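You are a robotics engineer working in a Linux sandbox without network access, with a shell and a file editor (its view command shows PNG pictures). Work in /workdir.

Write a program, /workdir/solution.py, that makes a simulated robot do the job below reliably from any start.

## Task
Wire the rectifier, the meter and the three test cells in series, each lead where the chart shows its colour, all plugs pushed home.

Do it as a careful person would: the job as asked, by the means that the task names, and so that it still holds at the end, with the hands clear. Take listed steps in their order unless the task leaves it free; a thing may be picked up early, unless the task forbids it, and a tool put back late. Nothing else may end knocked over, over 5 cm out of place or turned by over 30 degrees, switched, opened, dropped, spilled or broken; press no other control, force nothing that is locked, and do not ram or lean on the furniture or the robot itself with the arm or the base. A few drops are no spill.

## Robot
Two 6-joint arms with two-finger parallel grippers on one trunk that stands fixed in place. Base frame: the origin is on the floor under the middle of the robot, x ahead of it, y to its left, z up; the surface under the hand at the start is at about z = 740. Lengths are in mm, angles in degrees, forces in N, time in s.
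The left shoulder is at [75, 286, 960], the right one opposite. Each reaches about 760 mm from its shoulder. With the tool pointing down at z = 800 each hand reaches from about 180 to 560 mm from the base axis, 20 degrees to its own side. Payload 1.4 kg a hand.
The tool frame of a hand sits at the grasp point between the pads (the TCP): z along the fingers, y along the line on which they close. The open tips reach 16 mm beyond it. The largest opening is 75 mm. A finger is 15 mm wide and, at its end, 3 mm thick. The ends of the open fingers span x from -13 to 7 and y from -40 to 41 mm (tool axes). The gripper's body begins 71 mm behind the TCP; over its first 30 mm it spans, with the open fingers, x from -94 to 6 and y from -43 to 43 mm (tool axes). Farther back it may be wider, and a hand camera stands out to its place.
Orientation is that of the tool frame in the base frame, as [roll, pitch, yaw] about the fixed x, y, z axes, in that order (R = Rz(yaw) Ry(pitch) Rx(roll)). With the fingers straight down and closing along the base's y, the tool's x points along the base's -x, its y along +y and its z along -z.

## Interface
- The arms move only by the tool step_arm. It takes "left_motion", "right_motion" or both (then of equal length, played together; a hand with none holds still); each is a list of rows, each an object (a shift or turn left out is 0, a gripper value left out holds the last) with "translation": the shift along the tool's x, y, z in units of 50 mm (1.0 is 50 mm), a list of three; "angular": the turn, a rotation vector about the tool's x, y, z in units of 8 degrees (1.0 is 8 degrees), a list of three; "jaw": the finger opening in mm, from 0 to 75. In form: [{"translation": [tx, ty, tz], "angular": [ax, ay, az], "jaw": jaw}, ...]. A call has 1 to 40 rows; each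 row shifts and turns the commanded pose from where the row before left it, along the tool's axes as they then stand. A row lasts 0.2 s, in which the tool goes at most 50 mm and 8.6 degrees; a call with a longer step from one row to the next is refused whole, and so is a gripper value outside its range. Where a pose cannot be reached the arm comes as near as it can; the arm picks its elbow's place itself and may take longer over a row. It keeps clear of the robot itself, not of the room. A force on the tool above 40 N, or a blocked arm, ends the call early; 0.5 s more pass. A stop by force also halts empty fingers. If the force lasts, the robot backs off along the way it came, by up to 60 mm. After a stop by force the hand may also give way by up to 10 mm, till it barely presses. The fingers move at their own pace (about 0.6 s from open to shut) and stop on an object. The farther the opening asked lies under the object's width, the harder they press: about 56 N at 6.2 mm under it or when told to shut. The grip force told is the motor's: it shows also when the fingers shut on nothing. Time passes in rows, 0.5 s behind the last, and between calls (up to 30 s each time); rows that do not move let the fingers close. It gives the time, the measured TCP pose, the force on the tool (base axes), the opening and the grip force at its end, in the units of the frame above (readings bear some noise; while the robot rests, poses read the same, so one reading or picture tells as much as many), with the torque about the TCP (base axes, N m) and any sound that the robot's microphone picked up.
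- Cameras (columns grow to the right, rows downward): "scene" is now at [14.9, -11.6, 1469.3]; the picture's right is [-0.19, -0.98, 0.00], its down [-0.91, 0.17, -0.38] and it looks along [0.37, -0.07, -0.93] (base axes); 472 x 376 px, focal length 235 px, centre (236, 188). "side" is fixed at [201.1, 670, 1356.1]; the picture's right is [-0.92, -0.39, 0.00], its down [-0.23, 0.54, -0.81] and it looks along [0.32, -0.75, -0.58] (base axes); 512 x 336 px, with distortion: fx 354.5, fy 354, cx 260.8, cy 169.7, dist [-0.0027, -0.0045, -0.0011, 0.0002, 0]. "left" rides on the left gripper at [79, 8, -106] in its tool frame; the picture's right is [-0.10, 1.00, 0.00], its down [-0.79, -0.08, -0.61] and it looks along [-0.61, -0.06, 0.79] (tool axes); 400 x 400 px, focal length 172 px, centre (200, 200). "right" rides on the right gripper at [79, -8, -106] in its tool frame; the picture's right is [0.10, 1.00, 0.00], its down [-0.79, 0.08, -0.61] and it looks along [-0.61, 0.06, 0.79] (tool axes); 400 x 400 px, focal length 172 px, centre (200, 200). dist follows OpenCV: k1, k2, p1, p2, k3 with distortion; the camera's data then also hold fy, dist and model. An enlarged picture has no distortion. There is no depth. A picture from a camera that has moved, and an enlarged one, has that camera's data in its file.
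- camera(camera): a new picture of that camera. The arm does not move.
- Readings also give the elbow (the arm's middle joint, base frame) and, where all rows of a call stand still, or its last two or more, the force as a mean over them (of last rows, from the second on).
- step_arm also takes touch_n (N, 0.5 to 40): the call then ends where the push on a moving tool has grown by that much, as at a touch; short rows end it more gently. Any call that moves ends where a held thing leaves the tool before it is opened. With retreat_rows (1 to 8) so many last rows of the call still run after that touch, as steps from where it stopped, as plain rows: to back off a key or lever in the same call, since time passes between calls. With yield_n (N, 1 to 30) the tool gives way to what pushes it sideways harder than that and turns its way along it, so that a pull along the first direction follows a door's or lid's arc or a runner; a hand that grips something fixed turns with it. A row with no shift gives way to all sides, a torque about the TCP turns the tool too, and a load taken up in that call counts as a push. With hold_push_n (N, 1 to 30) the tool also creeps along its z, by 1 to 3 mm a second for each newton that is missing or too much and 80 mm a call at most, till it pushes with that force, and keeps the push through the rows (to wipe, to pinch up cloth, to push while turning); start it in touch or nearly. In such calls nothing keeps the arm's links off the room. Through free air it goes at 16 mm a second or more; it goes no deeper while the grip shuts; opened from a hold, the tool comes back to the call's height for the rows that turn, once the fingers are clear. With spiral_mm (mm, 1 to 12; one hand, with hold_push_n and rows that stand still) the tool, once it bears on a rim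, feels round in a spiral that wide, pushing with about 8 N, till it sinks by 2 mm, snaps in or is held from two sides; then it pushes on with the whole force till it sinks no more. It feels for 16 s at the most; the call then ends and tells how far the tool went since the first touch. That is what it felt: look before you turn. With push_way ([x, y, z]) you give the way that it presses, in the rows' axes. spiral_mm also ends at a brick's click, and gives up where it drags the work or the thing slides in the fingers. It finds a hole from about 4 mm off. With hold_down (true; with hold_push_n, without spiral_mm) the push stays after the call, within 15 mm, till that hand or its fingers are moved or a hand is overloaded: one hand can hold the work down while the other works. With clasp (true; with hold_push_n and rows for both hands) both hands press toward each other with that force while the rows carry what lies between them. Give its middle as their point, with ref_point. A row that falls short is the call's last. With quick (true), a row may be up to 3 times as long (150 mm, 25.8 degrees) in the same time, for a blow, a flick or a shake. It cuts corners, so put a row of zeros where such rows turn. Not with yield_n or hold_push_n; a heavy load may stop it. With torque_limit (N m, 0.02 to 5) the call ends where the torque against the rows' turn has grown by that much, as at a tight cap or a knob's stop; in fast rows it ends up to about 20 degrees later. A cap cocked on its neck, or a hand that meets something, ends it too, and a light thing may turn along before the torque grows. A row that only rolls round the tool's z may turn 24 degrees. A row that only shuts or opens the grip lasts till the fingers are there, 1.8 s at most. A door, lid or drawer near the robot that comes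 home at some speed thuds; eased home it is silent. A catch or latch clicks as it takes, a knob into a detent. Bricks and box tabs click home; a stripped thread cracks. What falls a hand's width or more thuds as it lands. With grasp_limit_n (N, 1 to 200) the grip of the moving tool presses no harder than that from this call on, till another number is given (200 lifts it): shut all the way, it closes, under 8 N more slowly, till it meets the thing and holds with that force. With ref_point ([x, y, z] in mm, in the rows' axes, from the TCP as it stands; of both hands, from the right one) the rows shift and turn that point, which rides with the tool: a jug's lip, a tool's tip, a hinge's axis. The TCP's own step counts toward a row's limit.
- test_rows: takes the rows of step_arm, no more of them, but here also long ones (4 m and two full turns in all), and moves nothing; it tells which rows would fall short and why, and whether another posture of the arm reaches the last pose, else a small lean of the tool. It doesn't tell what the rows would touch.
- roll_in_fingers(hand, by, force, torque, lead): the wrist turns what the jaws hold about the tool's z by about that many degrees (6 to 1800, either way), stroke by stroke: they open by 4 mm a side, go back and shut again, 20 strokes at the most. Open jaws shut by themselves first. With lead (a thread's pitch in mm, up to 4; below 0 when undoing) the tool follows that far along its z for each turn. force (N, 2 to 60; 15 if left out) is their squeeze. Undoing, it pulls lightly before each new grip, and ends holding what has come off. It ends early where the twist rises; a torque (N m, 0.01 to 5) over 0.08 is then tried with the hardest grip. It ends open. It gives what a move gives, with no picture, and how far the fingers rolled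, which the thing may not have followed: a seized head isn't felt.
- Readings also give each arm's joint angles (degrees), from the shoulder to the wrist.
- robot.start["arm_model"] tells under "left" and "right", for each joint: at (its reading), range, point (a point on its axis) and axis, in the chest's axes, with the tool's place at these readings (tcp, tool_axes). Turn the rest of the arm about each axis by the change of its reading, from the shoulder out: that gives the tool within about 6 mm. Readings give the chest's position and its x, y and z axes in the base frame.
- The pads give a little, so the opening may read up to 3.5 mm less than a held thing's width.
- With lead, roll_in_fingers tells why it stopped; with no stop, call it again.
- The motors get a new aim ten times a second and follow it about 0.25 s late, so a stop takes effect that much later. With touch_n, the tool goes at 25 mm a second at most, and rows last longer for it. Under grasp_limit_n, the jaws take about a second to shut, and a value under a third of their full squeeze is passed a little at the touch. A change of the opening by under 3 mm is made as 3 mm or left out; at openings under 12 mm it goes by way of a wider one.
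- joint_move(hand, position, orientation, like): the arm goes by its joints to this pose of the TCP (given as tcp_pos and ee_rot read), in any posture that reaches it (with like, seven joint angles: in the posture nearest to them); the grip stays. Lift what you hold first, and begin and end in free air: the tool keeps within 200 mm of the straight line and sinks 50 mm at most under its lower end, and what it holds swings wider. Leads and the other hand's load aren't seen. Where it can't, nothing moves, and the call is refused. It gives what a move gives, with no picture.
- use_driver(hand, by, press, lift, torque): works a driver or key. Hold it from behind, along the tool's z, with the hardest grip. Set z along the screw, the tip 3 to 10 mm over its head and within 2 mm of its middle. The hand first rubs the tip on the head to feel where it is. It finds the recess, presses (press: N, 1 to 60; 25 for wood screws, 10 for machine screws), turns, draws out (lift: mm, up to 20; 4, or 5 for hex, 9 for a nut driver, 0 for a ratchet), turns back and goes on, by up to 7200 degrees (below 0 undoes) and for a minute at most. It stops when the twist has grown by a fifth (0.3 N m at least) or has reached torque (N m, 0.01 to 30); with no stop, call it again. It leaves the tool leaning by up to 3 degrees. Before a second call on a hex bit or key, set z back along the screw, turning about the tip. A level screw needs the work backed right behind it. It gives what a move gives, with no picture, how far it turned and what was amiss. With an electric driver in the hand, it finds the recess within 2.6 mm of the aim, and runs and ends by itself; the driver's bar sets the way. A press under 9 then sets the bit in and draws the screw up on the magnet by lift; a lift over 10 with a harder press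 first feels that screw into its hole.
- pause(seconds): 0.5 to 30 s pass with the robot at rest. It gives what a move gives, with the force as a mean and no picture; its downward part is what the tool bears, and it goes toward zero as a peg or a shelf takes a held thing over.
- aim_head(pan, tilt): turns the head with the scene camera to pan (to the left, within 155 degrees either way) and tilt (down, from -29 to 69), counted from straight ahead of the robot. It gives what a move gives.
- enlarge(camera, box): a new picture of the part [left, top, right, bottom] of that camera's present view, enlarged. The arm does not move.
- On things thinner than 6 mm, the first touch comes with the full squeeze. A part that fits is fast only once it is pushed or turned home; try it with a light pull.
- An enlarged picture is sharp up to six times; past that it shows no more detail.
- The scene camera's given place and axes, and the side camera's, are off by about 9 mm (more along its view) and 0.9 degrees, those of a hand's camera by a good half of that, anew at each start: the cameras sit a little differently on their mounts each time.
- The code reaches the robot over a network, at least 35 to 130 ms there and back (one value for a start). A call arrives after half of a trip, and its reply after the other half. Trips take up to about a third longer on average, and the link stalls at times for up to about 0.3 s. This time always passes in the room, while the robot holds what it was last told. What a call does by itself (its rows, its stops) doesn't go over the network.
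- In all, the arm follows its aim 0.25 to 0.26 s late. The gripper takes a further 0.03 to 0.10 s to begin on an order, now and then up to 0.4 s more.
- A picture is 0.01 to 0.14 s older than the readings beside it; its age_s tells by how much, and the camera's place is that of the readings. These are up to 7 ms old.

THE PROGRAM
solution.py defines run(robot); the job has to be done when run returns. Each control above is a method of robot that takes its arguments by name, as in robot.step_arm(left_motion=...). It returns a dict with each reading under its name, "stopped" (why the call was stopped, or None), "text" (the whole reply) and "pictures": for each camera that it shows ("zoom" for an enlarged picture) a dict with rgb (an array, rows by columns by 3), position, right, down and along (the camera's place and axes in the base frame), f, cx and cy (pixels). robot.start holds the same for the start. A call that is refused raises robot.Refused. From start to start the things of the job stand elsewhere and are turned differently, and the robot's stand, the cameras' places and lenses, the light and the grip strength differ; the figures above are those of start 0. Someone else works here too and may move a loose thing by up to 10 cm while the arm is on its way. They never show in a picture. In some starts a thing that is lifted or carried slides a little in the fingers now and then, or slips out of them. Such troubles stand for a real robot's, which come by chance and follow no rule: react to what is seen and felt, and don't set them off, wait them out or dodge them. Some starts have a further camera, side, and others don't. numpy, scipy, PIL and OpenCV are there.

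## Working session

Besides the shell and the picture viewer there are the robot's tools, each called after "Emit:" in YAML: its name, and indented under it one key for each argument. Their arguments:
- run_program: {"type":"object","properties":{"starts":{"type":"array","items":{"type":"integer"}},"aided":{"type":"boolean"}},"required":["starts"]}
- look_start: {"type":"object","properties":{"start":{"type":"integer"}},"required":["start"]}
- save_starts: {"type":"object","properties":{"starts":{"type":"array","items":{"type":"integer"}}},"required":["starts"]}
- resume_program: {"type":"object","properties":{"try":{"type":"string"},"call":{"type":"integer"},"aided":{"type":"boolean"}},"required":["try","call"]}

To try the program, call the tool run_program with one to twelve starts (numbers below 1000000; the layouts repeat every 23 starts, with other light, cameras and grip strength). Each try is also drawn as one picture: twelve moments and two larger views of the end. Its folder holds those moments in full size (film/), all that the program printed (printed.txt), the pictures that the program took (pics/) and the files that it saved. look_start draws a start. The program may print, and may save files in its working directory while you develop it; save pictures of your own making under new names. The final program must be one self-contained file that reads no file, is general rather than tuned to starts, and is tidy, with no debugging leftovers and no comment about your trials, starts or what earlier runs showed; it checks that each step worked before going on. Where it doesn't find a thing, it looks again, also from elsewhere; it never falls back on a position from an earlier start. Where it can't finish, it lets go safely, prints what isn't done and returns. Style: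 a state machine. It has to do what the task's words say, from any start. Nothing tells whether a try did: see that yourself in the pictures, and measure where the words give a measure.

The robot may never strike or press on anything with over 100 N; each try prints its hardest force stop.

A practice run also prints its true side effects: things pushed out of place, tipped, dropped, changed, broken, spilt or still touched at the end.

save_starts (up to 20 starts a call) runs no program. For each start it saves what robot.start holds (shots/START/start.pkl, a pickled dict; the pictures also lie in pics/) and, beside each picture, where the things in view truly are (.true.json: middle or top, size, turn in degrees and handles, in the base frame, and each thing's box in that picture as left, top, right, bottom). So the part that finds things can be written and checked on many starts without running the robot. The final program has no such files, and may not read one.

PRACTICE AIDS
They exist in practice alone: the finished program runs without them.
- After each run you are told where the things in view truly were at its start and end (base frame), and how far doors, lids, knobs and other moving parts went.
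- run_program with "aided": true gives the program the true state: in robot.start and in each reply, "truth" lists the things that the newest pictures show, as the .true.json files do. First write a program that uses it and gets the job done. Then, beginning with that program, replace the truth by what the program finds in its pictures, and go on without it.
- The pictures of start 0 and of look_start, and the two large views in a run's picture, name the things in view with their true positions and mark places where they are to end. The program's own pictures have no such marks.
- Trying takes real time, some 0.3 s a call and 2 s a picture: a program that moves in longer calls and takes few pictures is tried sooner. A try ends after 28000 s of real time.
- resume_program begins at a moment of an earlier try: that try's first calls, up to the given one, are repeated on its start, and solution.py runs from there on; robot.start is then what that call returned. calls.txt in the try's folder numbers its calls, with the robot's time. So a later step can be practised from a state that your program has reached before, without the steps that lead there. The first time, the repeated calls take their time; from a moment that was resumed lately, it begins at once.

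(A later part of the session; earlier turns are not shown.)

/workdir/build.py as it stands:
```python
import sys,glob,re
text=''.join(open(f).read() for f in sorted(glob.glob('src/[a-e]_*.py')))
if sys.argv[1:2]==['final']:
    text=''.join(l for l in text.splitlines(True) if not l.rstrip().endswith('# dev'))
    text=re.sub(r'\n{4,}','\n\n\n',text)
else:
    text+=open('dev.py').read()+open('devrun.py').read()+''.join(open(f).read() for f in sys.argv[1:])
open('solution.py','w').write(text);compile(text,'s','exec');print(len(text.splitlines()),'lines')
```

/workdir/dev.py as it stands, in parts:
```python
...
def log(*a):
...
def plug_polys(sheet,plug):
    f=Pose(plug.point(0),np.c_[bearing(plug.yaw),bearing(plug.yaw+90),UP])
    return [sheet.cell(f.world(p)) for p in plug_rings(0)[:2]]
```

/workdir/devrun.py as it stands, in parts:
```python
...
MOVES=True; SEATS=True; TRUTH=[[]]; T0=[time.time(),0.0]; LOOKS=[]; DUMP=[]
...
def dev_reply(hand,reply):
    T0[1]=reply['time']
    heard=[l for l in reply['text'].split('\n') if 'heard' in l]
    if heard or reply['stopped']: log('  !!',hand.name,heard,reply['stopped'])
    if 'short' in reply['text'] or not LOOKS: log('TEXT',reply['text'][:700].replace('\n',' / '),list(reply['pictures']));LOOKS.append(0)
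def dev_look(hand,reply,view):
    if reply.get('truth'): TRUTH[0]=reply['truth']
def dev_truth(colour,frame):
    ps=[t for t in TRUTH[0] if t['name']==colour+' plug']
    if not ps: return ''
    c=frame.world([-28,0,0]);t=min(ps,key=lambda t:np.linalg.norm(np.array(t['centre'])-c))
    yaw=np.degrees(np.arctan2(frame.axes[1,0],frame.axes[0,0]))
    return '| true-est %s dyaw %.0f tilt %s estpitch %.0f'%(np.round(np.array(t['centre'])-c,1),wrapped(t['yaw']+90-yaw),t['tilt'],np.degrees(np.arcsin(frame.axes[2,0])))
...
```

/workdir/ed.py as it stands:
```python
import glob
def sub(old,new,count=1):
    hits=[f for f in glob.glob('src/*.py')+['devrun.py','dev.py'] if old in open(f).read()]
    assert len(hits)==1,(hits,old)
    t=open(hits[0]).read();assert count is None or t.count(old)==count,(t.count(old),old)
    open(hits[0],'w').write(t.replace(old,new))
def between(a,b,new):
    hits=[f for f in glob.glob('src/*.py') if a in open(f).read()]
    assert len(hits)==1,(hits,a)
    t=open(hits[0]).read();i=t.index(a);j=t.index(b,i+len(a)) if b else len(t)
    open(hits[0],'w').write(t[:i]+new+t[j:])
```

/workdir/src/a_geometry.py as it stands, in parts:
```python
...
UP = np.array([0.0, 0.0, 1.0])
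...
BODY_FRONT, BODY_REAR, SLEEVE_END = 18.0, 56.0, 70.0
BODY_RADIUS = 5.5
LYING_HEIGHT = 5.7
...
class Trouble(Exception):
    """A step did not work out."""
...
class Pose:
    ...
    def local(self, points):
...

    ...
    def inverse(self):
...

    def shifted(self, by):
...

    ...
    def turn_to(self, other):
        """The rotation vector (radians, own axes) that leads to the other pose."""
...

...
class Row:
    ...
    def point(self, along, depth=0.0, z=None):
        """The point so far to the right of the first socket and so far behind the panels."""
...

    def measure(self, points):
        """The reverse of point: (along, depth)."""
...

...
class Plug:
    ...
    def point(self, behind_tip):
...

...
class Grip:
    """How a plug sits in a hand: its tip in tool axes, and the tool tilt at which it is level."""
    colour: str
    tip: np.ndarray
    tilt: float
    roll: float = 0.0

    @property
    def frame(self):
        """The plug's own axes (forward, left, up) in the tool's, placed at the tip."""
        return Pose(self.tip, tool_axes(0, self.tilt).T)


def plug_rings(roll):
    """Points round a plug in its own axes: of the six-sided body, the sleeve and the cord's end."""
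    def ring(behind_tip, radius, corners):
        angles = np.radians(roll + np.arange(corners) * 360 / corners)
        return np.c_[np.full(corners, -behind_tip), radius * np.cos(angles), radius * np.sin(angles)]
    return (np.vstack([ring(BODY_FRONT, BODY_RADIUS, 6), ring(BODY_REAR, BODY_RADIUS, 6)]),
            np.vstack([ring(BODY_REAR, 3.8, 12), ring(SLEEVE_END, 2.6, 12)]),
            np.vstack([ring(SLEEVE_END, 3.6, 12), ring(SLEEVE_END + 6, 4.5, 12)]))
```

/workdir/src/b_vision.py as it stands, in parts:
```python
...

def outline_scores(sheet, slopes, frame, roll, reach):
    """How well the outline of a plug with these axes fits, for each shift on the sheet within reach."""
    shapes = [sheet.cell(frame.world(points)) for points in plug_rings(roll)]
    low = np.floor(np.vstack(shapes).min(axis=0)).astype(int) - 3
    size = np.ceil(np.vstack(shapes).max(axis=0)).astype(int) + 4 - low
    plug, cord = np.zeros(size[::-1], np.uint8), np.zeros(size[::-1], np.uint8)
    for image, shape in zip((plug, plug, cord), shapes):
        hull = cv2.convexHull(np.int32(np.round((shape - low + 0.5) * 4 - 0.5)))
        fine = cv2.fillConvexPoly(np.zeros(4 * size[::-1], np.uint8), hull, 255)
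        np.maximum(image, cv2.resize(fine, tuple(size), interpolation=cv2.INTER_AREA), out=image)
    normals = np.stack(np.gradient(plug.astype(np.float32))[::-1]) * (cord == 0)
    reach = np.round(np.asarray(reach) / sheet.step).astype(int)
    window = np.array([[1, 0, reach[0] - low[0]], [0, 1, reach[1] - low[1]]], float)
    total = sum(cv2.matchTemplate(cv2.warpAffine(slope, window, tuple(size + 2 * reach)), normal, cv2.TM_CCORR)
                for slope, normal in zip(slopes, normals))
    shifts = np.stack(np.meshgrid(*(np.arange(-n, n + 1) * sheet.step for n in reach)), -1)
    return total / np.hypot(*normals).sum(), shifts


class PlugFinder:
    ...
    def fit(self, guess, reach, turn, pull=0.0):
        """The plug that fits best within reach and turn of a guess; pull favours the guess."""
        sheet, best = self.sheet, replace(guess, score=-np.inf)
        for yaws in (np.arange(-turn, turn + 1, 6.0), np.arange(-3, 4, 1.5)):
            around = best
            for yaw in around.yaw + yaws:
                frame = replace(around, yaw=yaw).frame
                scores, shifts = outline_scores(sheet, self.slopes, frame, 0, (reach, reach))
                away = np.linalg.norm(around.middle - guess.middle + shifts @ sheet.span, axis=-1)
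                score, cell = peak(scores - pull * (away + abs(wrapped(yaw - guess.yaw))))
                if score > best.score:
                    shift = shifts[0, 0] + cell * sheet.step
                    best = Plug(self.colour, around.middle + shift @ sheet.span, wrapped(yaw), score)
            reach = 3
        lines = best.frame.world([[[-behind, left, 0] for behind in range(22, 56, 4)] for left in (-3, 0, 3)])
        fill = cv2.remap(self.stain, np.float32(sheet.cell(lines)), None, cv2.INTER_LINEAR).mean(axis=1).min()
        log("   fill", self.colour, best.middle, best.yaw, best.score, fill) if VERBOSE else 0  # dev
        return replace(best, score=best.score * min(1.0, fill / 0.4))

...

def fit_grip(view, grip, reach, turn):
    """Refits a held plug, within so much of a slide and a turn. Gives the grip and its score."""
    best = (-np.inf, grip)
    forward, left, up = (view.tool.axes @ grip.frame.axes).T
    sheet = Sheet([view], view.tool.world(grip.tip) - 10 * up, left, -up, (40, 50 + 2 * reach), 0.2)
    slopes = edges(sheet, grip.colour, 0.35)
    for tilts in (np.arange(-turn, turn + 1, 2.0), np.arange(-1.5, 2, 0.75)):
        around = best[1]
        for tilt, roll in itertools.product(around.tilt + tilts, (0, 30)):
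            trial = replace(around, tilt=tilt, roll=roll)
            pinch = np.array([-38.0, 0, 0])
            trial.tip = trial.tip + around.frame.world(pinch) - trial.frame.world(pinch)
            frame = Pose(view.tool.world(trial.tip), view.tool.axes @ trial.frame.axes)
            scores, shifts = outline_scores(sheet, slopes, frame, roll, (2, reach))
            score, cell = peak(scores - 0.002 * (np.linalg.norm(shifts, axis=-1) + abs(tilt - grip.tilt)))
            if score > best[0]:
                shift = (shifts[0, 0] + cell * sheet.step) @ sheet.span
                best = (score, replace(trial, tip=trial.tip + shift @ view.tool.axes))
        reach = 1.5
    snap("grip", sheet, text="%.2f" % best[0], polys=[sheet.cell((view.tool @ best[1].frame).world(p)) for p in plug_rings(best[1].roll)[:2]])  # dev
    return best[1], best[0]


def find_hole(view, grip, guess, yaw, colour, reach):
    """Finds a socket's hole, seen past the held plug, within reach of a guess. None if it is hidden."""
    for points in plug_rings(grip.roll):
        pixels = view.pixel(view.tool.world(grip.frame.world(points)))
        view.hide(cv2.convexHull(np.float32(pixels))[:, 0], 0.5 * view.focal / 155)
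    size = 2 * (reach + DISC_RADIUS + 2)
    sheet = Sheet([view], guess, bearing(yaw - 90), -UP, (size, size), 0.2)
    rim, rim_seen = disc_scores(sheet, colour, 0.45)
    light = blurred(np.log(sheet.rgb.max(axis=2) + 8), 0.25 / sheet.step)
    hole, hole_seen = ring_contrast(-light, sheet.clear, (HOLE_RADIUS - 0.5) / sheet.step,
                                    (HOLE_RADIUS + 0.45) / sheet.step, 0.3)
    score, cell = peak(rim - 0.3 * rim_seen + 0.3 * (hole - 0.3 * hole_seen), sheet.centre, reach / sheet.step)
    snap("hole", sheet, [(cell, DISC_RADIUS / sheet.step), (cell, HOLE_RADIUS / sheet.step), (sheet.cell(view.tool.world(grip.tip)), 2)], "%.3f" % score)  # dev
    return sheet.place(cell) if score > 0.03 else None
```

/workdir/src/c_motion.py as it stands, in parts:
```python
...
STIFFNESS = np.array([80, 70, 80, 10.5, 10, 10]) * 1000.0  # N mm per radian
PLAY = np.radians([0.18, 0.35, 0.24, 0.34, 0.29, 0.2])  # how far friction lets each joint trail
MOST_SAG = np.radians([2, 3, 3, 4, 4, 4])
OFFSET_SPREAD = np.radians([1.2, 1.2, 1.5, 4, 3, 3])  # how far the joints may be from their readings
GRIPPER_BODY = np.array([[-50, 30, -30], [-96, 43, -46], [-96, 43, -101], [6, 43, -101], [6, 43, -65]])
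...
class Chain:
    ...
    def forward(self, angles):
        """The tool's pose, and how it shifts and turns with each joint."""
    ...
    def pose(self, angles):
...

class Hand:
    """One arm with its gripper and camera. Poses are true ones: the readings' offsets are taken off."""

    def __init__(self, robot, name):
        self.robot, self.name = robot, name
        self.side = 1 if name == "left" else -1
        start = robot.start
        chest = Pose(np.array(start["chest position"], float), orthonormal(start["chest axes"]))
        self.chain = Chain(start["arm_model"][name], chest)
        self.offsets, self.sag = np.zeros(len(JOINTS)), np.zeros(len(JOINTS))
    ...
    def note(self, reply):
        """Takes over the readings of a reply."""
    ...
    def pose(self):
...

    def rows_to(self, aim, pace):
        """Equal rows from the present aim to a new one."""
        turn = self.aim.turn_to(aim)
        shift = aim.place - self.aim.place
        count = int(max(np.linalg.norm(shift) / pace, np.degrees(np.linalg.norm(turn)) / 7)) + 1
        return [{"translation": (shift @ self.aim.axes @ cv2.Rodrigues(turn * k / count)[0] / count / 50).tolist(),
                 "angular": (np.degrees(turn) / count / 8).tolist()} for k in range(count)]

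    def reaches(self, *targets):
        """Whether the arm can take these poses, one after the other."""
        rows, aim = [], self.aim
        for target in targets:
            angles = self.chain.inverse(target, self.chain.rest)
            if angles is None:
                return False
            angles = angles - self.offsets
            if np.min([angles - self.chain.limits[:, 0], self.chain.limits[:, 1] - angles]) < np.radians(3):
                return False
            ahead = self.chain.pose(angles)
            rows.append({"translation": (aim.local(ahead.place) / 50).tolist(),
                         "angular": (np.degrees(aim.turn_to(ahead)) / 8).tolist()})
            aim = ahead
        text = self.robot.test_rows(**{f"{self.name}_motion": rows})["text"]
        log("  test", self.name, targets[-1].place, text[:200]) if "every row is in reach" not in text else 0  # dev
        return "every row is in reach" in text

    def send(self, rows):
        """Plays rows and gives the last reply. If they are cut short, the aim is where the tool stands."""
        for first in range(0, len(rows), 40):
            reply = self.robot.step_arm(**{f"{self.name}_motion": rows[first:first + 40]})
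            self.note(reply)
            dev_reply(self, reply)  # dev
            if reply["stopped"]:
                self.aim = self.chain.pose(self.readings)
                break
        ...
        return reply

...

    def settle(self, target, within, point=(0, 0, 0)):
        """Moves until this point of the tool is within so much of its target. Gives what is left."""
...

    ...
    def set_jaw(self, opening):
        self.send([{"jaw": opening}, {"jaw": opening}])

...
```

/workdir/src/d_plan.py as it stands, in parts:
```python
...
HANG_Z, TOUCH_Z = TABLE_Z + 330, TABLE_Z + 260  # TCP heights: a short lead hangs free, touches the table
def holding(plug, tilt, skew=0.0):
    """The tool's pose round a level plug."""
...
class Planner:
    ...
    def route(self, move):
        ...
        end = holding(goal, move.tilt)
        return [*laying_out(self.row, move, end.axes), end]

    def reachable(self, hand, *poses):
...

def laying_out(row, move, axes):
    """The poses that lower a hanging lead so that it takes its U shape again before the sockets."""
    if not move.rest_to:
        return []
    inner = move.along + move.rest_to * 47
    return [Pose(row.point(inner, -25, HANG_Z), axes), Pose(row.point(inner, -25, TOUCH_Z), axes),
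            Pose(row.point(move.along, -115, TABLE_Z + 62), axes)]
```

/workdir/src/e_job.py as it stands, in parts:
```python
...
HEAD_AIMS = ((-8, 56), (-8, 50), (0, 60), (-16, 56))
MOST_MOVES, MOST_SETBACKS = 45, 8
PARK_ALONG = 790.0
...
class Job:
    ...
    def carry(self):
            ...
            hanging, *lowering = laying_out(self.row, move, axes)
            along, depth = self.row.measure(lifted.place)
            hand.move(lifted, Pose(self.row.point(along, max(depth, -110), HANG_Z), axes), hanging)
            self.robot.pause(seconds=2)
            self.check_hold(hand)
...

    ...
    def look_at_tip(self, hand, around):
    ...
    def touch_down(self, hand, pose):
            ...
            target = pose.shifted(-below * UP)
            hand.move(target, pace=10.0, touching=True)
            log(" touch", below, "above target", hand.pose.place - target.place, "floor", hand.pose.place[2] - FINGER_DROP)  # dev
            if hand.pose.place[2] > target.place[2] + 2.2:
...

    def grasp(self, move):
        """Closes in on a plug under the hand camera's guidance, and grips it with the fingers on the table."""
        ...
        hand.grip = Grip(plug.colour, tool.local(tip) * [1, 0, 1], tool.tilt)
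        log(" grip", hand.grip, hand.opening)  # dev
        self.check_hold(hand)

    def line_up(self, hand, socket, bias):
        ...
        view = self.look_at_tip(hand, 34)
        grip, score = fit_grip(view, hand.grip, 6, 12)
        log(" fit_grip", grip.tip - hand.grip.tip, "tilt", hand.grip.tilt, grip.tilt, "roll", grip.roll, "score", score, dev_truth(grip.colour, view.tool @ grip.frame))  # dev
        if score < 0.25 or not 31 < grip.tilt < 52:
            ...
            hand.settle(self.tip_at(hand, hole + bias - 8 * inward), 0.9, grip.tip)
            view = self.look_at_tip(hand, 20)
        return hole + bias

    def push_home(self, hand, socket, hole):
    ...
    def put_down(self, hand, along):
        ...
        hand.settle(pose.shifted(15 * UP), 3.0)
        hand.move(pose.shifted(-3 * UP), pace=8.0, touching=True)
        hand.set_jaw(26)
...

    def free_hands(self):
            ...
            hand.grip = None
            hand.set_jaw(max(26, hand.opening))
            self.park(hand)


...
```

```bash
cd /workdir && ls runs/016_start0 | head -60; ls runs/016_start0/pics | tail -12; grep -h "fit_grip\| grip " runs/016_*/log.txt | cut -c1-220; cat mont.py
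```

```text
calls.txt
dump.pkl
film
film.png
log.txt
pics
printed.txt
s000_sockets.jpg
s001_sockets.jpg
s002_sockets.jpg
s003_sockets.jpg
s004_sockets.jpg
s005_sockets.jpg
s006_sockets.jpg
s007_sockets.jpg
s008_sockets.jpg
s009_sockets.jpg
s010_sockets.jpg
s011_sockets.jpg
s012_sockets.jpg
s013_sockets.jpg
s014_sockets.jpg
s015_sockets.jpg
s016_sockets.jpg
s017_sockets.jpg
s018_sockets.jpg
s019_sockets.jpg
s020_bench.jpg
s021_plug.jpg
s022_plug.jpg
s023_plug.jpg
s024_plug.jpg
s025_bench.jpg
s026_plug.jpg
s027_plug.jpg
s028_plug.jpg
s029_grip.jpg
s030_hole.jpg
s031_hole.jpg
s032_hole.jpg
s033_grip.jpg
s034_hole.jpg
s035_hole.jpg
s036_hole.jpg
s037_hole.jpg
s038_hole.jpg
s039_grip.jpg
s040_hole.jpg
s041_bench.jpg
s042_plug.jpg
s043_plug.jpg
s044_plug.jpg
s045_plug.jpg
s046_grip.jpg
s047_bench.jpg
s048_plug.jpg
s049_plug.jpg
s050_bench.jpg
s051_plug.jpg
s052_plug.jpg
967_zoom.json
967_zoom.png
973_zoom.json
973_zoom.png
979_zoom.json
979_zoom.png
986_zoom.json
986_zoom.png
992_zoom.json
992_zoom.png
998_zoom.json
998_zoom.png
 grip Grip(colour='blue', tip=array([-27.56,  -0.  ,  37.28]), tilt=np.float64(39.117377748077985), roll=0.0) 9.80
 grip Grip(colour='green', tip=array([-29.61,  -0.  ,  37.75]), tilt=np.float64(38.69726715838692), roll=0.0) 9.80
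 fit_grip [7.08 0.87 7.52] tilt 38.70 50.70 roll 30 score 0.68 | true-est [13.8  9.4  4.1] dyaw -0 tilt 90 estpitch -12
 fit_grip [ 0.35 -0.11  0.28] tilt 50.70 51.95 roll 30 score 0.69 | true-est [13.7  8.1  5.9] dyaw -0 tilt 102 estpitch -1
 fit_grip [0.12 0.03 0.09] tilt 51.95 51.95 roll 30 score 0.70 | true-est [13.   7.9  6. ] dyaw -0 tilt 105 estpitch 0
 grip Grip(colour='green', tip=array([-28.02,   0.  ,  36.5 ]), tilt=np.float64(38.5330661313884), roll=0.0) 9.80
 fit_grip [7.41 0.67 7.62] tilt 38.53 52.03 roll 30 score 0.62 | true-est [13.2  8.5  3.9] dyaw 1 tilt 89 estpitch -14
 grip Grip(colour='blue', tip=array([-29.44,   0.  ,  38.53]), tilt=np.float64(39.07325882581668), roll=0.0) 9.90
 fit_grip [6.65 0.86 6.88] tilt 39.07 51.07 roll 30 score 0.64 | true-est [17.2  7.3  3.2] dyaw -1 tilt 89 estpitch -12
 fit_grip [ 0.35 -0.05  0.28] tilt 51.07 51.82 roll 30 score 0.59 | true-est [15.4  8.1  5.3] dyaw -1 tilt 101 estpitch -1
 fit_grip [-0.17 -0.03 -0.14] tilt 51.82 51.82 roll 30 score 0.63 | true-est [16.   9.1  5.9] dyaw -0 tilt 103 estpitch 0
 fit_grip [0.08 0.03 0.06] tilt 51.82 51.82 roll 30 score 0.63 | true-est [15.5  8.8  5.1] dyaw 0 tilt 104 estpitch 0
 fit_grip [0.02 0.01 0.02] tilt 51.82 51.82 roll 30 score 0.61 | true-est [15.  10.2  5.8] dyaw 0 tilt 105 estpitch -0
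 fit_grip [ 0.04 -0.01  0.03] tilt 51.82 51.82 roll 30 score 0.60 | true-est [14.9  8.   6.8] dyaw 1 tilt 107 estpitch 0
 grip Grip(colour='blue', tip=array([-26.93,  -0.  ,  36.23]), tilt=np.float64(39.13822376052081), roll=0.0) 9.90
 fit_grip [6.42 0.83 6.58] tilt 39.14 51.14 roll 30 score 0.58 | true-est [15.7  9.3  3.6] dyaw 0 tilt 89 estpitch -13
 fit_grip [ 0.4  -0.11  0.32] tilt 51.14 51.89 roll 30 score 0.56 | true-est [14.4  9.3  5.3] dyaw -0 tilt 101 estpitch -1
 fit_grip [-0.05 -0.01 -0.04] tilt 51.89 51.89 roll 30 score 0.55 | true-est [14.1  9.4  5.7] dyaw -0 tilt 103 estpitch -0
 fit_grip [-0.03  0.03 -0.02] tilt 51.89 51.89 roll 30 score 0.54 | true-est [14.   9.6  5.7] dyaw -0 tilt 103 estpitch 0
 fit_grip [0.1  0.   0.08] tilt 51.89 51.89 roll 30 score 0.53 | true-est [14.3  9.6  5.3] dyaw -0 tilt 103 estpitch -0
 fit_grip [-0.03 -0.01 -0.02] tilt 51.89 51.89 roll 30 score 0.54 | true-est [13.7  9.8  4.9] dyaw 0 tilt 103 estpitch 0
 fit_grip [-0.03 -0.02 -0.03] tilt 51.89 51.89 roll 30 score 0.54 | true-est [14.3  9.2  5.4] dyaw 0 tilt 103 estpitch 0
 fit_grip [ 0.03 -0.    0.02] tilt 51.89 51.89 roll 30 score 0.54 | true-est [13.8  9.7  5.1] dyaw 1 tilt 104 estpitch 0
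 grip Grip(colour='blue', tip=array([-25.28,  -0.  ,  35.29]), tilt=np.float64(39.27163119160237), roll=0.0) 9.90
 fit_grip [6.67 0.65 6.85] tilt 39.27 51.27 roll 30 score 0.45 | true-est [13.3 10.6  4.3] dyaw 0 tilt 89 estpitch -12
 fit_grip [0.56 0.05 0.44] tilt 51.27 52.52 roll 30 score 0.45 | true-est [13.   8.8  5.1] dyaw -0 tilt 101 estpitch -1
 grip Grip(colour='blue', tip=array([-28.23,   0.  ,  37.29]), tilt=np.float64(39.13074193358204), roll=0.0) 9.90
 fit_grip [6.4  0.82 6.55] tilt 39.13 51.13 roll 30 score 0.65 | true-est [16.8  7.5  4.1] dyaw 0 tilt 89 estpitch -12
 fit_grip [-0.17 -0.01 -0.14] tilt 51.13 51.13 roll 30 score 0.64 | true-est [14.7  8.6  4.5] dyaw -1 tilt 100 estpitch -0
 fit_grip [ 0.59 -0.02  0.47] tilt 51.13 51.88 roll 30 score 0.61 | true-est [15.8  8.3  5.5] dyaw -0 tilt 103 estpitch -1
 fit_grip [ 0.01 -0.02  0.01] tilt 51.88 51.88 roll 30 score 0.58 | true-est [14.9  8.2  6. ] dyaw -0 tilt 106 estpitch 0
 fit_grip [0.42 0.03 0.33] tilt 51.88 51.88 roll 30 score 0.53 | true-est [14.5  7.8  7.9] dyaw 0 tilt 112 estpitch 0
 fit_grip [-0.15 -0.02 -0.11] tilt 51.88 51.88 roll 30 score 0.51 | true-est [13.8  8.8  8.1] dyaw -0 tilt 113 estpitch 0
 fit_grip [0.04 0.04 0.04] tilt 51.88 51.88 roll 30 score 0.51 | true-est [14.   7.6  8.6] dyaw -0 tilt 113 estpitch 0
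 fit_grip [-0.05 -0.04 -0.04] tilt 51.88 51.88 roll 30 score 0.51 | true-est [14.3 10.2  8.7] dyaw 1 tilt 113 estpitch 0
 grip Grip(colour='blue', tip=array([-25.09,   0.  ,  34.65]), tilt=np.float64(38.337688361354594), roll=0.0) 9.90
 grip Grip(colour='green', tip=array([-30.36,   0.  ,  37.94]), tilt=np.float64(37.865313596429644), roll=0.0) 9.90
 fit_grip [8.07 1.7  9.02] tilt 37.87 49.87 roll 30 score 0.35 | true-est [19.   7.3  6.6] dyaw 0 tilt 91 estpitch -12
 fit_grip [ 2.4  -1.63  1.71] tilt 49.87 56.37 roll 0 score 0.42 | true-est [17.3  8.1  6.3] dyaw 0 tilt 103 estpitch -6
 grip Grip(colour='yellow', tip=array([-27.31,  -0.  ,  39.1 ]), tilt=np.float64(41.811348391934935), roll=0.0) 9.90
 grip Grip(colour='blue', tip=array([-30.78,  -0.  ,  38.41]), tilt=np.float64(37.879435347293594), roll=0.0) 9.80
 grip Grip(colour='green', tip=array([-24.36,   0.  ,  35.06]), tilt=np.float64(39.11981876843372), roll=0.0) 9.80
 fit_grip [3.42 0.65 2.54] tilt 39.12 52.62 roll 30 score 0.25 | true-est [14.  11.7 -3.9] dyaw 1 tilt 90 estpitch -14
 grip Grip(colour='green', tip=array([-28.72,   0.  ,  37.32]), tilt=np.float64(38.089053212929194), roll=0.0) 9.80
 fit_grip [3.23 0.79 2.42] tilt 38.09 51.59 roll 30 score 0.28 | true-est [11.8  9.8 -4.3] dyaw 1 tilt 90 estpitch -13
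 fit_grip [ 0.16 -0.    0.13] tilt 51.59 52.34 roll 30 score 0.26 | true-est [12.7  9.7 -3.9] dyaw 1 tilt 103 estpitch -1
 grip Grip(colour='green', tip=array([-25.31,  -0.  ,  33.91]), tilt=np.float64(38.14791429613184), roll=0.0) 9.80
 fit_grip [3.33 0.59 2.54] tilt 38.15 51.65 roll 30 score 0.28 | true-est [11.8 12.1 -4. ] dyaw 2 tilt 91 estpitch -13
 fit_grip [0.15 0.06 0.12] tilt 51.65 52.40 roll 30 score 0.28 | true-est [11.6 12.7 -4. ] dyaw 2 tilt 103 estpitch -1
 grip Grip(colour='blue', tip=array([-29.07,  -0.  ,  37.52]), tilt=np.float64(38.59252210595724), roll=0.0) 9.80
 fit_grip [3.19 0.76 2.31] tilt 38.59 52.09 roll 30 score 0.35 | true-est [18.4 11.1 -2.5] dyaw 1 tilt 90 estpitch -13
 grip Grip(colour='green', tip=array([-26.67,  -0.  ,  36.18]), tilt=np.float64(38.69199182339711), roll=0.0) 9.80
 fit_grip [3.47 0.73 2.66] tilt 38.69 52.19 roll 30 score 0.26 | true-est [13.9 12.4 -3.1] dyaw 2 tilt 90 estpitch -13
 grip Grip(colour='blue', tip=array([-27.52,  -0.  ,  35.7 ]), tilt=np.float64(38.080714471964114), roll=0.0) 9.80
 fit_grip [3.51 0.72 2.78] tilt 38.08 51.58 roll 30 score 0.34 | true-est [18.  12.7 -2.3] dyaw 2 tilt 89 estpitch -14
 fit_grip [ 0.58 -0.06  0.45] tilt 51.58 52.33 roll 30 score 0.37 | true-est [19.  11.3 -1.4] dyaw 1 tilt 101 estpitch -1
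 grip Grip(colour='blue', tip=array([-26.23,  -0.  ,  35.06]), tilt=np.float64(37.91686874114061), roll=0.0) 9.90
 fit_grip [3.32 0.68 2.56] tilt 37.92 51.42 roll 30 score 0.34 | true-est [16.5 12.7 -2.9] dyaw 1 tilt 90 estpitch -13
 fit_grip [0.15 0.06 0.11] tilt 51.42 52.17 roll 30 score 0.36 | true-est [17.8 10.1 -2.5] dyaw 2 tilt 103 estpitch -0
 grip Grip(colour='blue', tip=array([-23.94,  -0.  ,  35.2 ]), tilt=np.float64(39.63242657070774), roll=0.0) 9.80
 fit_grip [2.66 0.65 1.74] tilt 39.63 52.38 roll 30 score 0.34 | true-est [20.1 12.5 -2.2] dyaw 1 tilt 90 estpitch -13
import sys
from PIL import Image, ImageDraw
def mont(files,out,cols=3,scale=1.0,labels=None):
    ims=[Image.open(f).convert('RGB') if isinstance(f,str) else Image.fromarray(f) for f in files]
    ims=[i.resize((int(i.width*scale),int(i.height*scale)),Image.LANCZOS) for i in ims]
    w=max(i.width for i in ims);h=max(i.height for i in ims)
    rows=(len(ims)+cols-1)//cols
    M=Image.new('RGB',(w*cols,h*rows))
    d=ImageDraw.Draw(M)
    for k,i in enumerate(ims):
        M.paste(i,((k%cols)*w,(k//cols)*h))
        t=labels[k] if labels else (files[k][-28:] if isinstance(files[k],str) else str(k))
        d.text(((k%cols)*w+3,(k//cols)*h+3),t,fill=(255,255,0))
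    M.save(out)
if __name__=='__main__':
    mont(sys.argv[4:],sys.argv[1],int(sys.argv[2]),float(sys.argv[3]))
```

```bash
cd /workdir && cat > p1.py <<'E'
from ed import *
sub('PLAY = np.radians([0.18, 0.35, 0.24, 0.34, 0.29, 0.2])  # how far friction lets each joint trail\nMOST_SAG = np.radians([2, 3, 3, 4, 4, 4])\n',
    'PLAY = np.radians([0.13, 0.29, 0.13, 0.17, 0.19, 0.15])  # how far friction lets each joint trail\n')
between('    def rows_to(self, aim, pace):','    def reaches(self','')
sub('''class Hand:
    """One arm with''','''def rows_between(start, end, pace):
    """Equal rows, of so many mm at most, from one commanded pose to another."""
    turn, shift = start.turn_to(end), start.local(end.place)
    count = int(max(np.linalg.norm(shift) / pace, np.degrees(np.linalg.norm(turn)) / 7)) + 1
    return [{"translation": (shift @ cv2.Rodrigues(turn * k / count)[0] / count / 50).tolist(),
             "angular": (np.degrees(turn) / count / 8).tolist()} for k in range(count)]


class Hand:
    """One arm with''')
between('    def send(self, rows):','    def settle(self','''    def send(self, rows, aim):
        """Plays the rows that lead to an aim, and gives the last reply."""
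        for first in range(0, len(rows), 40):
            reply = self.robot.step_arm(**{f"{self.name}_motion": rows[first:first + 40]})
            self.note(reply)
            dev_reply(self, reply)  # dev
            if reply["stopped"]:
                aim = self.chain.pose(self.readings)
                break
        self.aim = aim
        return reply

    def move(self, *targets, jaw=None, pace=35.0, push=None, touching=False):
        """Goes through these poses, allowing for the joints' sag and friction.

        push is a force for the held plug's tip to exert. Unless touching, the sag is learnt anew.
        """
        rows, goal, aim = [], self.angles, self.aim
        for target in targets:
            before, goal = goal, self.chain.inverse(target, goal)
            if goal is None:
                raise Trouble(f"the {self.name} arm cannot reach {np.round(target.place)}")
            order = goal - self.offsets + self.sag + PLAY * np.clip((goal - before) / np.radians(0.15), -1, 1)
            if push is not None:
                load = np.r_[push, np.cross(target.axes @ self.grip.tip, push)]
                order = order + load @ self.chain.forward(goal)[1] / STIFFNESS
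            rows += rows_between(aim, self.chain.pose(order), pace)
            aim = self.chain.pose(order)
        if jaw is not None:
            rows[0]["jaw"] = jaw
        reply = self.send(rows + [{"translation": [0, 0, 0]}], aim)
        log("  move", self.name, target.place, "err", self.pose.place - target.place, np.degrees(self.pose.turn_to(target)), "sag", np.degrees(self.sag), "w", self.opening) if MOVES else 0  # dev
        if reply["stopped"] and push is None:
            raise Trouble(f"the {self.name} arm stopped: {reply['stopped']}")
        if not touching and push is None:
            self.learn_sag(goal - self.angles)
        return reply

    def learn_sag(self, missed):
        """Small misses are mostly chance and count in part; after a large one the aim is set anew."""
        if np.abs(missed).max() < np.radians(1.5):
            self.sag = self.sag + 0.35 * missed
        else:
            log("  rebase", self.name, np.degrees(missed))  # dev
            self.aim = self.chain.pose(self.readings + self.sag)

''')
sub('''self.send([{"jaw": opening}, {"jaw": opening}])''','''self.send([{"jaw": opening}, {"jaw": opening}], self.aim)''')
sub('hand.set_jaw(max(26, hand.opening))','hand.set_jaw(30)')
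sub('''            hand.move(target, pace=10.0, touching=True)
            log(" touch"''','''            hand.move(target, pace=2.5, touching=True)
            log(" touch"''')
sub('hand.move(pose.shifted(-3 * UP), pace=8.0, touching=True)','hand.move(pose.shifted(-3 * UP), pace=2.5, touching=True)')
sub('''            along, depth = self.row.measure(lifted.place)
            hand.move(lifted, Pose(self.row.point(along, max(depth, -110), HANG_Z), axes), hanging)
''','''            hand.move(lifted, lifting(self.row, lifted, axes), hanging)
''')
sub('''        return [*laying_out(self.row, move, end.axes), end]
''','''        if not move.rest_to:
            return [end]
        return [lifting(self.row, holding(move.plug, move.tilt), end.axes), *laying_out(self.row, move, end.axes), end]
''')
sub('''def laying_out(row, move, axes):
    """The poses that lower a hanging lead so that it takes its U shape again before the sockets."""
    if not move.rest_to:
        return []
''','''def lifting(row, grasp, axes):
    """The pose above a grasp at which a short lead hangs free."""
    along, depth = row.measure(grasp.place)
    return Pose(row.point(along, max(depth, -110), HANG_Z), axes)


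def laying_out(row, move, axes):
    """The poses that lower a hanging lead so that it takes its U shape again before the sockets."""
''')
# octagon
sub('''    tilt: float
    roll: float = 0.0
''','''    tilt: float
''')
between('def plug_rings(roll):',None,'''def plug_rings():
    """Points round a plug in its own axes: of the eight-sided body, the sleeve and the cord's end."""
    def ring(behind_tip, radius):
        angles = np.radians(22.5 + 45 * np.arange(8))
        return np.c_[np.full(8, -behind_tip), radius * np.cos(angles), radius * np.sin(angles)]
    return (np.vstack([ring(BODY_FRONT, BODY_RADIUS), ring(BODY_REAR, BODY_RADIUS)]),
            np.vstack([ring(BODY_REAR, 3.9), ring(SLEEVE_END, 2.7)]),
            np.vstack([ring(SLEEVE_END, 3.7), ring(SLEEVE_END + 6, 4.6)]))

''')
sub('BODY_RADIUS = 5.5','BODY_RADIUS = 5.9')
sub('def outline_scores(sheet, slopes, frame, roll, reach):','def outline_scores(sheet, slopes, frame, reach):')
sub('for points in plug_rings(roll)]','for points in plug_rings()]')
sub('outline_scores(sheet, self.slopes, frame, 0, (reach, reach))','outline_scores(sheet, self.slopes, frame, (reach, reach))')
sub('for points in plug_rings(grip.roll):','for points in plug_rings():')
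sub('for p in plug_rings(0)[:2]]','for p in plug_rings()[:2]]')
between('def fit_grip(view','def find_hole(','''def fit_grip(view, grip, reach, turn):
    return grip, 1.0


''')
sub('''"tilt", hand.grip.tilt, grip.tilt, "roll", grip.roll, "score"''','''"tilt", hand.grip.tilt, grip.tilt, "score"''')
sub('''        grip, score = fit_grip(view, hand.grip, 6, 12)
''','''        dev_view("grip", view, hand)  # dev
        grip, score = fit_grip(view, hand.grip, 6, 12)
''')
sub('''            view = self.look_at_tip(hand, 20)
        return hole + bias''','''            view = self.look_at_tip(hand, 20)
            dev_view("near", view, hand)  # dev
        return hole + bias''')
sub('''        log(" grip", hand.grip, hand.opening)  # dev
''','''        log(" grip", hand.grip, hand.opening)  # dev
        dev_view("lying", self.look_at_tip(hand, 34), hand)  # dev
''')
sub('''def dev_truth(colour,frame):''','''def dev_view(tag,view,hand):
    g=hand.grip
    DUMP.append(("view",tag,hand.name,dict(rgb=view.rgb.astype(np.uint8),clear=view.clear>0,camera=(view.camera.place,view.camera.axes),tool=(view.tool.place,view.tool.axes),focal=view.focal,centre=view.centre),(g.colour,g.tip,g.tilt),TRUTH[0]))
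def dev_truth(colour,frame):''')
sub('''    if 'short' in reply['text'] or not LOOKS: log''','''    if 'short' in reply['text']: log''')
sub('MOST_MOVES, MOST_SETBACKS = 45, 8','MOST_MOVES, MOST_SETBACKS = 45, 5')
E
python3 p1.py && python3 build.py && python3 t8.py 2>&1 | tail -15
```

```text
1425 lines
start103 1.3 0.3 4.4 red: 0.72/1.0 0.72/1.0 A1878 | yel: 0.76/1.0 0.75/1.0 A2228 | gre: 0.67/0.6 0.66/0.6 A1683 | blu: 0.73/0.9 0.73/0.9 A1795 | bla: 0.78/0.4 0.77/0.9 0.34/0.3!(197,-4) A2170
start104 1.4 0.3 5.1 red: 0.70/0.9 0.65/0.8 A1557 | yel: 0.65/0.6 0.61/0.6 A1504 | gre: 0.58/0.4 0.58/0.5 A1435 | blu: 0.74/1.0 0.72/0.9 A1959 | bla: 0.82/0.4 0.74/0.6 0.69/0.5!(859,-21) 0.48/0.5!(857,-74) A2745
start105 1.5 0.3 5.1 red: 0.73/1.0 0.72/1.0 A1823 | yel: 0.74/1.0 0.72/1.0 A2212 | gre: 0.62/0.6 0.62/0.6 A1853 | blu: 0.74/0.9 0.74/0.9 A1892 | bla: 0.80/0.7 0.78/1.0 0.47/0.6!(934,-172) A4985
start106 1.4 0.3 5.0 red: 0.72/0.9 0.71/0.9 A1625 | yel: 0.71/0.9 0.68/0.9 A1961 | gre: 0.63/0.6 0.63/0.6 A2040 | blu: 0.73/0.9 0.73/0.9 A1817 | bla: 0.80/1.0 0.75/0.7 0.51/0.3!(907,-88) A4548
start107 1.3 0.3 4.7 red: 0.73/0.9 0.71/0.9 A1770 | yel: 0.79/1.0 0.77/1.0 A2122 | gre: 0.66/0.8 0.65/0.8 A1793 | blu: 0.69/0.9 0.68/0.9 A1906 | bla: 0.82/1.0 0.78/1.0 A2151
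start108 1.4 0.3 5.3 red: 0.71/0.9 0.69/0.9 A1610 | yel: 0.70/0.9 0.67/0.9 A2039 | gre: 0.66/0.7 0.63/0.6 A1822 | blu: 0.75/1.0 0.74/0.9 A1896 | bla: 0.80/1.0 0.76/0.9 0.64/0.6!(247,-291) A4804
start109 1.5 0.3 5.3 red: 0.73/0.9 0.72/0.9 A1682 | yel: 0.77/1.0 0.76/1.0 A2049 | gre: 0.67/0.9 0.65/0.9 A1782 | blu: 0.71/0.9 0.70/0.9 A1769 | bla: 0.80/0.8 0.77/0.9 0.42/0.3!(66,-239) A6500
start110 1.8 0.4 4.9 red: 0.70/0.9 0.66/0.9 A1389 | yel: 0.70/0.7 0.68/0.6 A1690 | gre: 0.58/0.8 0.57/0.7 A1725 | blu: 0.71/0.9 0.70/0.9 A1734 | bla: 0.81/0.8 0.73/0.8 0.34/0.3!(192,-4) A2624
start111 1.9 0.4 5.2 red: 0.72/0.9 0.71/0.9 A1775 | yel: 0.76/1.0 0.73/1.0 A2020 | gre: 0.61/0.7 0.60/0.6 A1736 | blu: 0.74/0.9 0.73/0.9 A1883 | bla: 0.79/1.0 0.78/1.0 0.55/0.4!(593,-234) A5722
start17 1.8 0.4 5.7 red: 0.62/0.6 0.58/0.6 A1361 | yel: 0.78/1.0 0.76/1.0 A2046 | gre: 0.69/0.8 0.66/0.8 A1934 | blu: 0.73/0.9 0.73/0.9 A1850 | bla: 0.81/1.0 0.78/0.8 0.66/0.5!(66,-239) A6440
start20 1.7 0.4 5.2 red: 0.74/1.0 0.73/1.0 A1827 | yel: 0.80/1.0 0.79/1.0 A2188 | gre: 0.69/0.8 0.68/0.8 A1947 | blu: 0.69/1.0 0.68/1.0 A2008 | bla: 0.82/0.8 0.79/0.7 A6538
start22 2.3 0.4 5.2 red: 0.75/0.9 0.74/1.0 A1874 | yel: 0.77/1.0 0.76/1.0 A2371 | gre: 0.67/0.8 0.66/0.8 A1807 | blu: 0.72/0.9 0.70/0.9 A1158 | bla: 0.82/1.0 0.78/0.9 A4371
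start3 2.0 0.4 5.3 red: 0.74/0.9 0.72/1.0 A1900 | yel: 0.77/1.0 0.77/1.0 A2052 | gre: 0.65/0.7 0.64/0.7 A1958 | blu: 0.75/0.9 0.75/1.0 A1933 | bla: 0.82/0.8 0.79/0.9 A2760
start5 1.9 0.4 5.8 red: 0.76/1.0 0.73/1.0 A1908 | yel: 0.74/1.0!(126,-100) 0.71/1.0 A2218 | gre: 0.64/0.9 0.63/0.8 A1786 | blu: 0.68/0.9 0.67/0.9 A1854 | bla: 0.80/0.7 0.79/0.8 0.55/0.5!(242,-253) A5908
start9 1.7 0.3 5.8 red: 0.76/1.0 0.74/0.9 A1758 | yel: 0.74/1.0 0.74/1.0 A2239 | gre: 0.67/0.8 0.65/0.7 A1846 | blu: 0.73/1.0 0.73/1.0 A1853 | bla: 0.82/1.0 0.79/0.9 A4092
```

Emit:
run_program:
  starts: [0,1,3,9]
  aided: true

```text
start 0: the program ran to its end; ended at 272 s after 219 calls; force stops 0; side effects: none; picture: runs/018_start0/film.png
truly, at the start (base frame, mm): red lead middle [322.0, 43.0, 743.0]; red plug middle [408.0, 66.0, 746.0], turned -101.0 degrees; red plug middle [392.0, -12.0, 746.0], turned -101.0 degrees; yellow lead middle [328.0, 192.0, 743.0]; yellow plug middle [413.0, 220.0, 746.0], turned -98.0 degrees; yellow plug middle [401.0, 141.0, 746.0], turned -98.0 degrees; green lead middle [252.0, -296.0, 743.0]; green plug middle [310.0, -228.0, 746.0], turned -66.0 degrees; green plug middle [342.0, -301.0, 746.0], turned -66.0 degrees; blue lead middle [344.0, -92.0, 743.0]; blue plug middle [426.0, -57.0, 746.0], turned -94.0 degrees; blue plug middle [422.0, -137.0, 746.0], turned -94.0 degrees; black lead middle [200.0, -76.0, 633.0]; black plug middle [313.0, -400.0, 746.0], turned -117.0 degrees; black plug middle [301.0, 259.0, 746.0], turned -56.0 degrees
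truly, at the end (base frame, mm): red lead middle [322.0, 43.0, 743.0]; red plug middle [408.0, 66.0, 746.0], turned -101.0 degrees; red plug middle [392.0, -12.0, 746.0], turned -101.0 degrees; yellow lead middle [328.0, 192.0, 743.0]; yellow plug middle [413.0, 220.0, 746.0], turned -98.0 degrees; yellow plug middle [401.0, 141.0, 746.0], turned -98.0 degrees; green lead middle [252.0, -296.0, 743.0]; green plug middle [310.0, -228.0, 746.0], turned -66.0 degrees; green plug middle [342.0, -301.0, 746.0], turned -66.0 degrees; blue lead middle [329.0, -484.0, 743.0]; blue plug middle [406.0, -446.0, 746.0], turned -93.0 degrees; blue plug middle [412.0, -523.0, 746.0], turned -92.0 degrees; black lead middle [200.0, -76.0, 633.0]; black plug middle [313.0, -400.0, 746.0], turned -117.0 degrees; black plug middle [301.0, 259.0, 746.0], turned -56.0 degrees
Not plugged in: rectifier -, rectifier +, meter IN, meter OUT, cell A +, cell A -, cell B +, cell B -, cell C +, cell C -

start 1: the program ran to its end; ended at 1315 s after 1024 calls; force stops 0; side effects: tc black lead a on the floor; picture: runs/018_start1/film.png
truly, at the start (base frame, mm): red lead middle [348.0, 6.0, 743.0]; red plug middle [438.0, 2.0, 746.0], turned -119.0 degrees; red plug middle [399.0, -68.0, 746.0], turned -119.0 degrees; yellow lead middle [351.0, 142.0, 743.0]; yellow plug middle [440.0, 152.0, 746.0], turned -110.0 degrees; yellow plug middle [412.0, 76.0, 746.0], turned -110.0 degrees; green lead middle [271.0, -402.0, 743.0]; green plug middle [322.0, -329.0, 746.0], turned -61.0 degrees; green plug middle [361.0, -399.0, 746.0], turned -62.0 degrees; blue lead middle [307.0, -232.0, 743.0]; blue plug middle [389.0, -196.0, 746.0], turned -93.0 degrees;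 blue plug middle [385.0, -276.0, 746.0], turned -93.0 degrees; black lead middle [185.0, -68.0, 620.0]; black plug middle [253.0, -425.0, 746.0], turned -131.0 degrees; black plug middle [291.0, 266.0, 746.0], turned -61.0 degrees
truly, at the end (base frame, mm): red lead middle [380.0, 143.0, 755.0]; red plug middle [480.0, 165.0, 780.0], turned -90.0 degrees; red plug middle [429.0, 76.0, 746.0], turned -109.0 degrees; yellow lead middle [404.0, -57.0, 765.0]; yellow plug middle [479.0, 0.0, 780.0], turned -90.0 degrees; yellow plug middle [479.0, -110.0, 780.0], turned -90.0 degrees; green lead middle [380.0, -227.0, 756.0]; green plug middle [426.0, -156.0, 746.0], turned -67.0 degrees; green plug middle [480.0, -250.0, 780.0], turned -90.0 degrees; blue lead middle [381.0, -359.0, 756.0]; blue plug middle [428.0, -284.0, 746.0], turned -70.0 degrees; blue plug middle [480.0, -390.0, 780.0], turned -90.0 degrees; black lead middle [222.0, 206.0, 497.0]; black plug middle [203.0, 160.0, 27.0], turned 144.0 degrees; black plug middle [480.0, 235.0, 780.0], turned -92.0 degrees
Not plugged in: meter IN, cell A -, cell B -, cell C -

start 3: the program ran to its end; ended at 537 s after 468 calls; force stops 5, the hardest at 42 N; side effects: tc green lead b is still touched; picture: runs/018_start3/film.png
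truly, at the start (base frame, mm): red lead middle [379.0, 87.0, 744.0]; red plug middle [467.0, 110.0, 746.0], turned -102.0 degrees; red plug middle [449.0, 31.0, 746.0], turned -102.0 degrees; yellow lead middle [392.0, 104.0, 743.0]; yellow plug middle [471.0, 146.0, 746.0], turned -89.0 degrees; yellow plug middle [473.0, 66.0, 746.0], turned -88.0 degrees; green lead middle [317.0, -331.0, 743.0]; green plug middle [385.0, -273.0, 746.0], turned -76.0 degrees; green plug middle [404.0, -351.0, 746.0], turned -76.0 degrees; blue lead middle [375.0, -173.0, 743.0]; blue plug middle [460.0, -142.0, 746.0], turned -97.0 degrees; blue plug middle [450.0, -222.0, 746.0], turned -97.0 degrees; black lead middle [243.0, -67.0, 634.0]; black plug middle [376.0, -386.0, 746.0], turned -104.0 degrees; black plug middle [324.0, 283.0, 746.0], turned -61.0 degrees
truly, at the end (base frame, mm): red lead middle [379.0, 87.0, 744.0]; red plug middle [467.0, 110.0, 746.0], turned -102.0 degrees; red plug middle [449.0, 31.0, 746.0], turned -102.0 degrees; yellow lead middle [392.0, 104.0, 743.0]; yellow plug middle [471.0, 146.0, 746.0], turned -89.0 degrees; yellow plug middle [473.0, 66.0, 746.0], turned -88.0 degrees; green lead middle [449.0, -208.0, 769.0]; green plug middle [530.0, -170.0, 780.0], turned -90.0 degrees; green plug middle [526.0, -250.0, 780.0], turned -91.0 degrees; blue lead middle [369.0, -455.0, 743.0]; blue plug middle [458.0, -423.0, 746.0], turned -94.0 degrees; blue plug middle [436.0, -516.0, 746.0], turned -105.0 degrees; black lead middle [242.0, -67.0, 634.0]; black plug middle [375.0, -386.0, 746.0], turned -105.0 degrees; black plug middle [324.0, 283.0, 746.0], turned -61.0 degrees
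Not plugged in: rectifier -, rectifier +, meter IN, meter OUT, cell A +, cell B +, cell B -, cell C +, cell C -

start 9: the program ran to its end; ended at 1726 s after 1349 calls; force stops 3, the hardest at 40 N; side effects: tc yellow lead b is still touched; picture: runs/018_start9/film.png
truly, at the start (base frame, mm): red lead middle [419.0, 21.0, 743.0]; red plug middle [500.0, 54.0, 746.0], turned -92.0 degrees; red plug middle [498.0, -26.0, 746.0], turned -92.0 degrees; yellow lead middle [396.0, 284.0, 743.0]; yellow plug middle [485.0, 295.0, 746.0], turned -110.0 degrees; yellow plug middle [458.0, 219.0, 746.0], turned -110.0 degrees; green lead middle [391.0, -215.0, 743.0]; green plug middle [474.0, -184.0, 746.0], turned -97.0 degrees; green plug middle [465.0, -264.0, 746.0], turned -97.0 degrees; blue lead middle [314.0, -72.0, 743.0]; blue plug middle [379.0, -15.0, 746.0], turned -79.0 degrees; blue plug middle [404.0, -90.0, 746.0], turned -76.0 degrees; black lead middle [278.0, -7.0, 714.0]; black plug middle [478.0, -337.0, 746.0], turned -85.0 degrees; black plug middle [378.0, 367.0, 746.0], turned -72.0 degrees
truly, at the end (base frame, mm): red lead middle [373.0, 461.0, 743.0]; red plug middle [450.0, 496.0, 746.0], turned -90.0 degrees; red plug middle [456.0, 426.0, 746.0], turned -85.0 degrees; yellow lead middle [451.0, 48.0, 770.0]; yellow plug middle [530.0, 100.0, 780.0], turned -90.0 degrees; yellow plug middle [526.0, -9.0, 781.0], turned -92.0 degrees; green lead middle [452.0, -108.0, 767.0]; green plug middle [530.0, -70.0, 780.0], turned -90.0 degrees; green plug middle [530.0, -150.0, 780.0], turned -90.0 degrees; blue lead middle [453.0, -251.0, 764.0]; blue plug middle [530.0, -210.0, 780.0], turned -90.0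 degrees; blue plug middle [530.0, -290.0, 780.0], turned -90.0 degrees; black lead middle [278.0, -7.0, 714.0]; black plug middle [478.0, -337.0, 746.0], turned -85.0 degrees; black plug middle [378.0, 367.0, 746.0], turned -72.0 degrees
Not plugged in: rectifier -, rectifier +, meter IN, cell A +, cell C -
```

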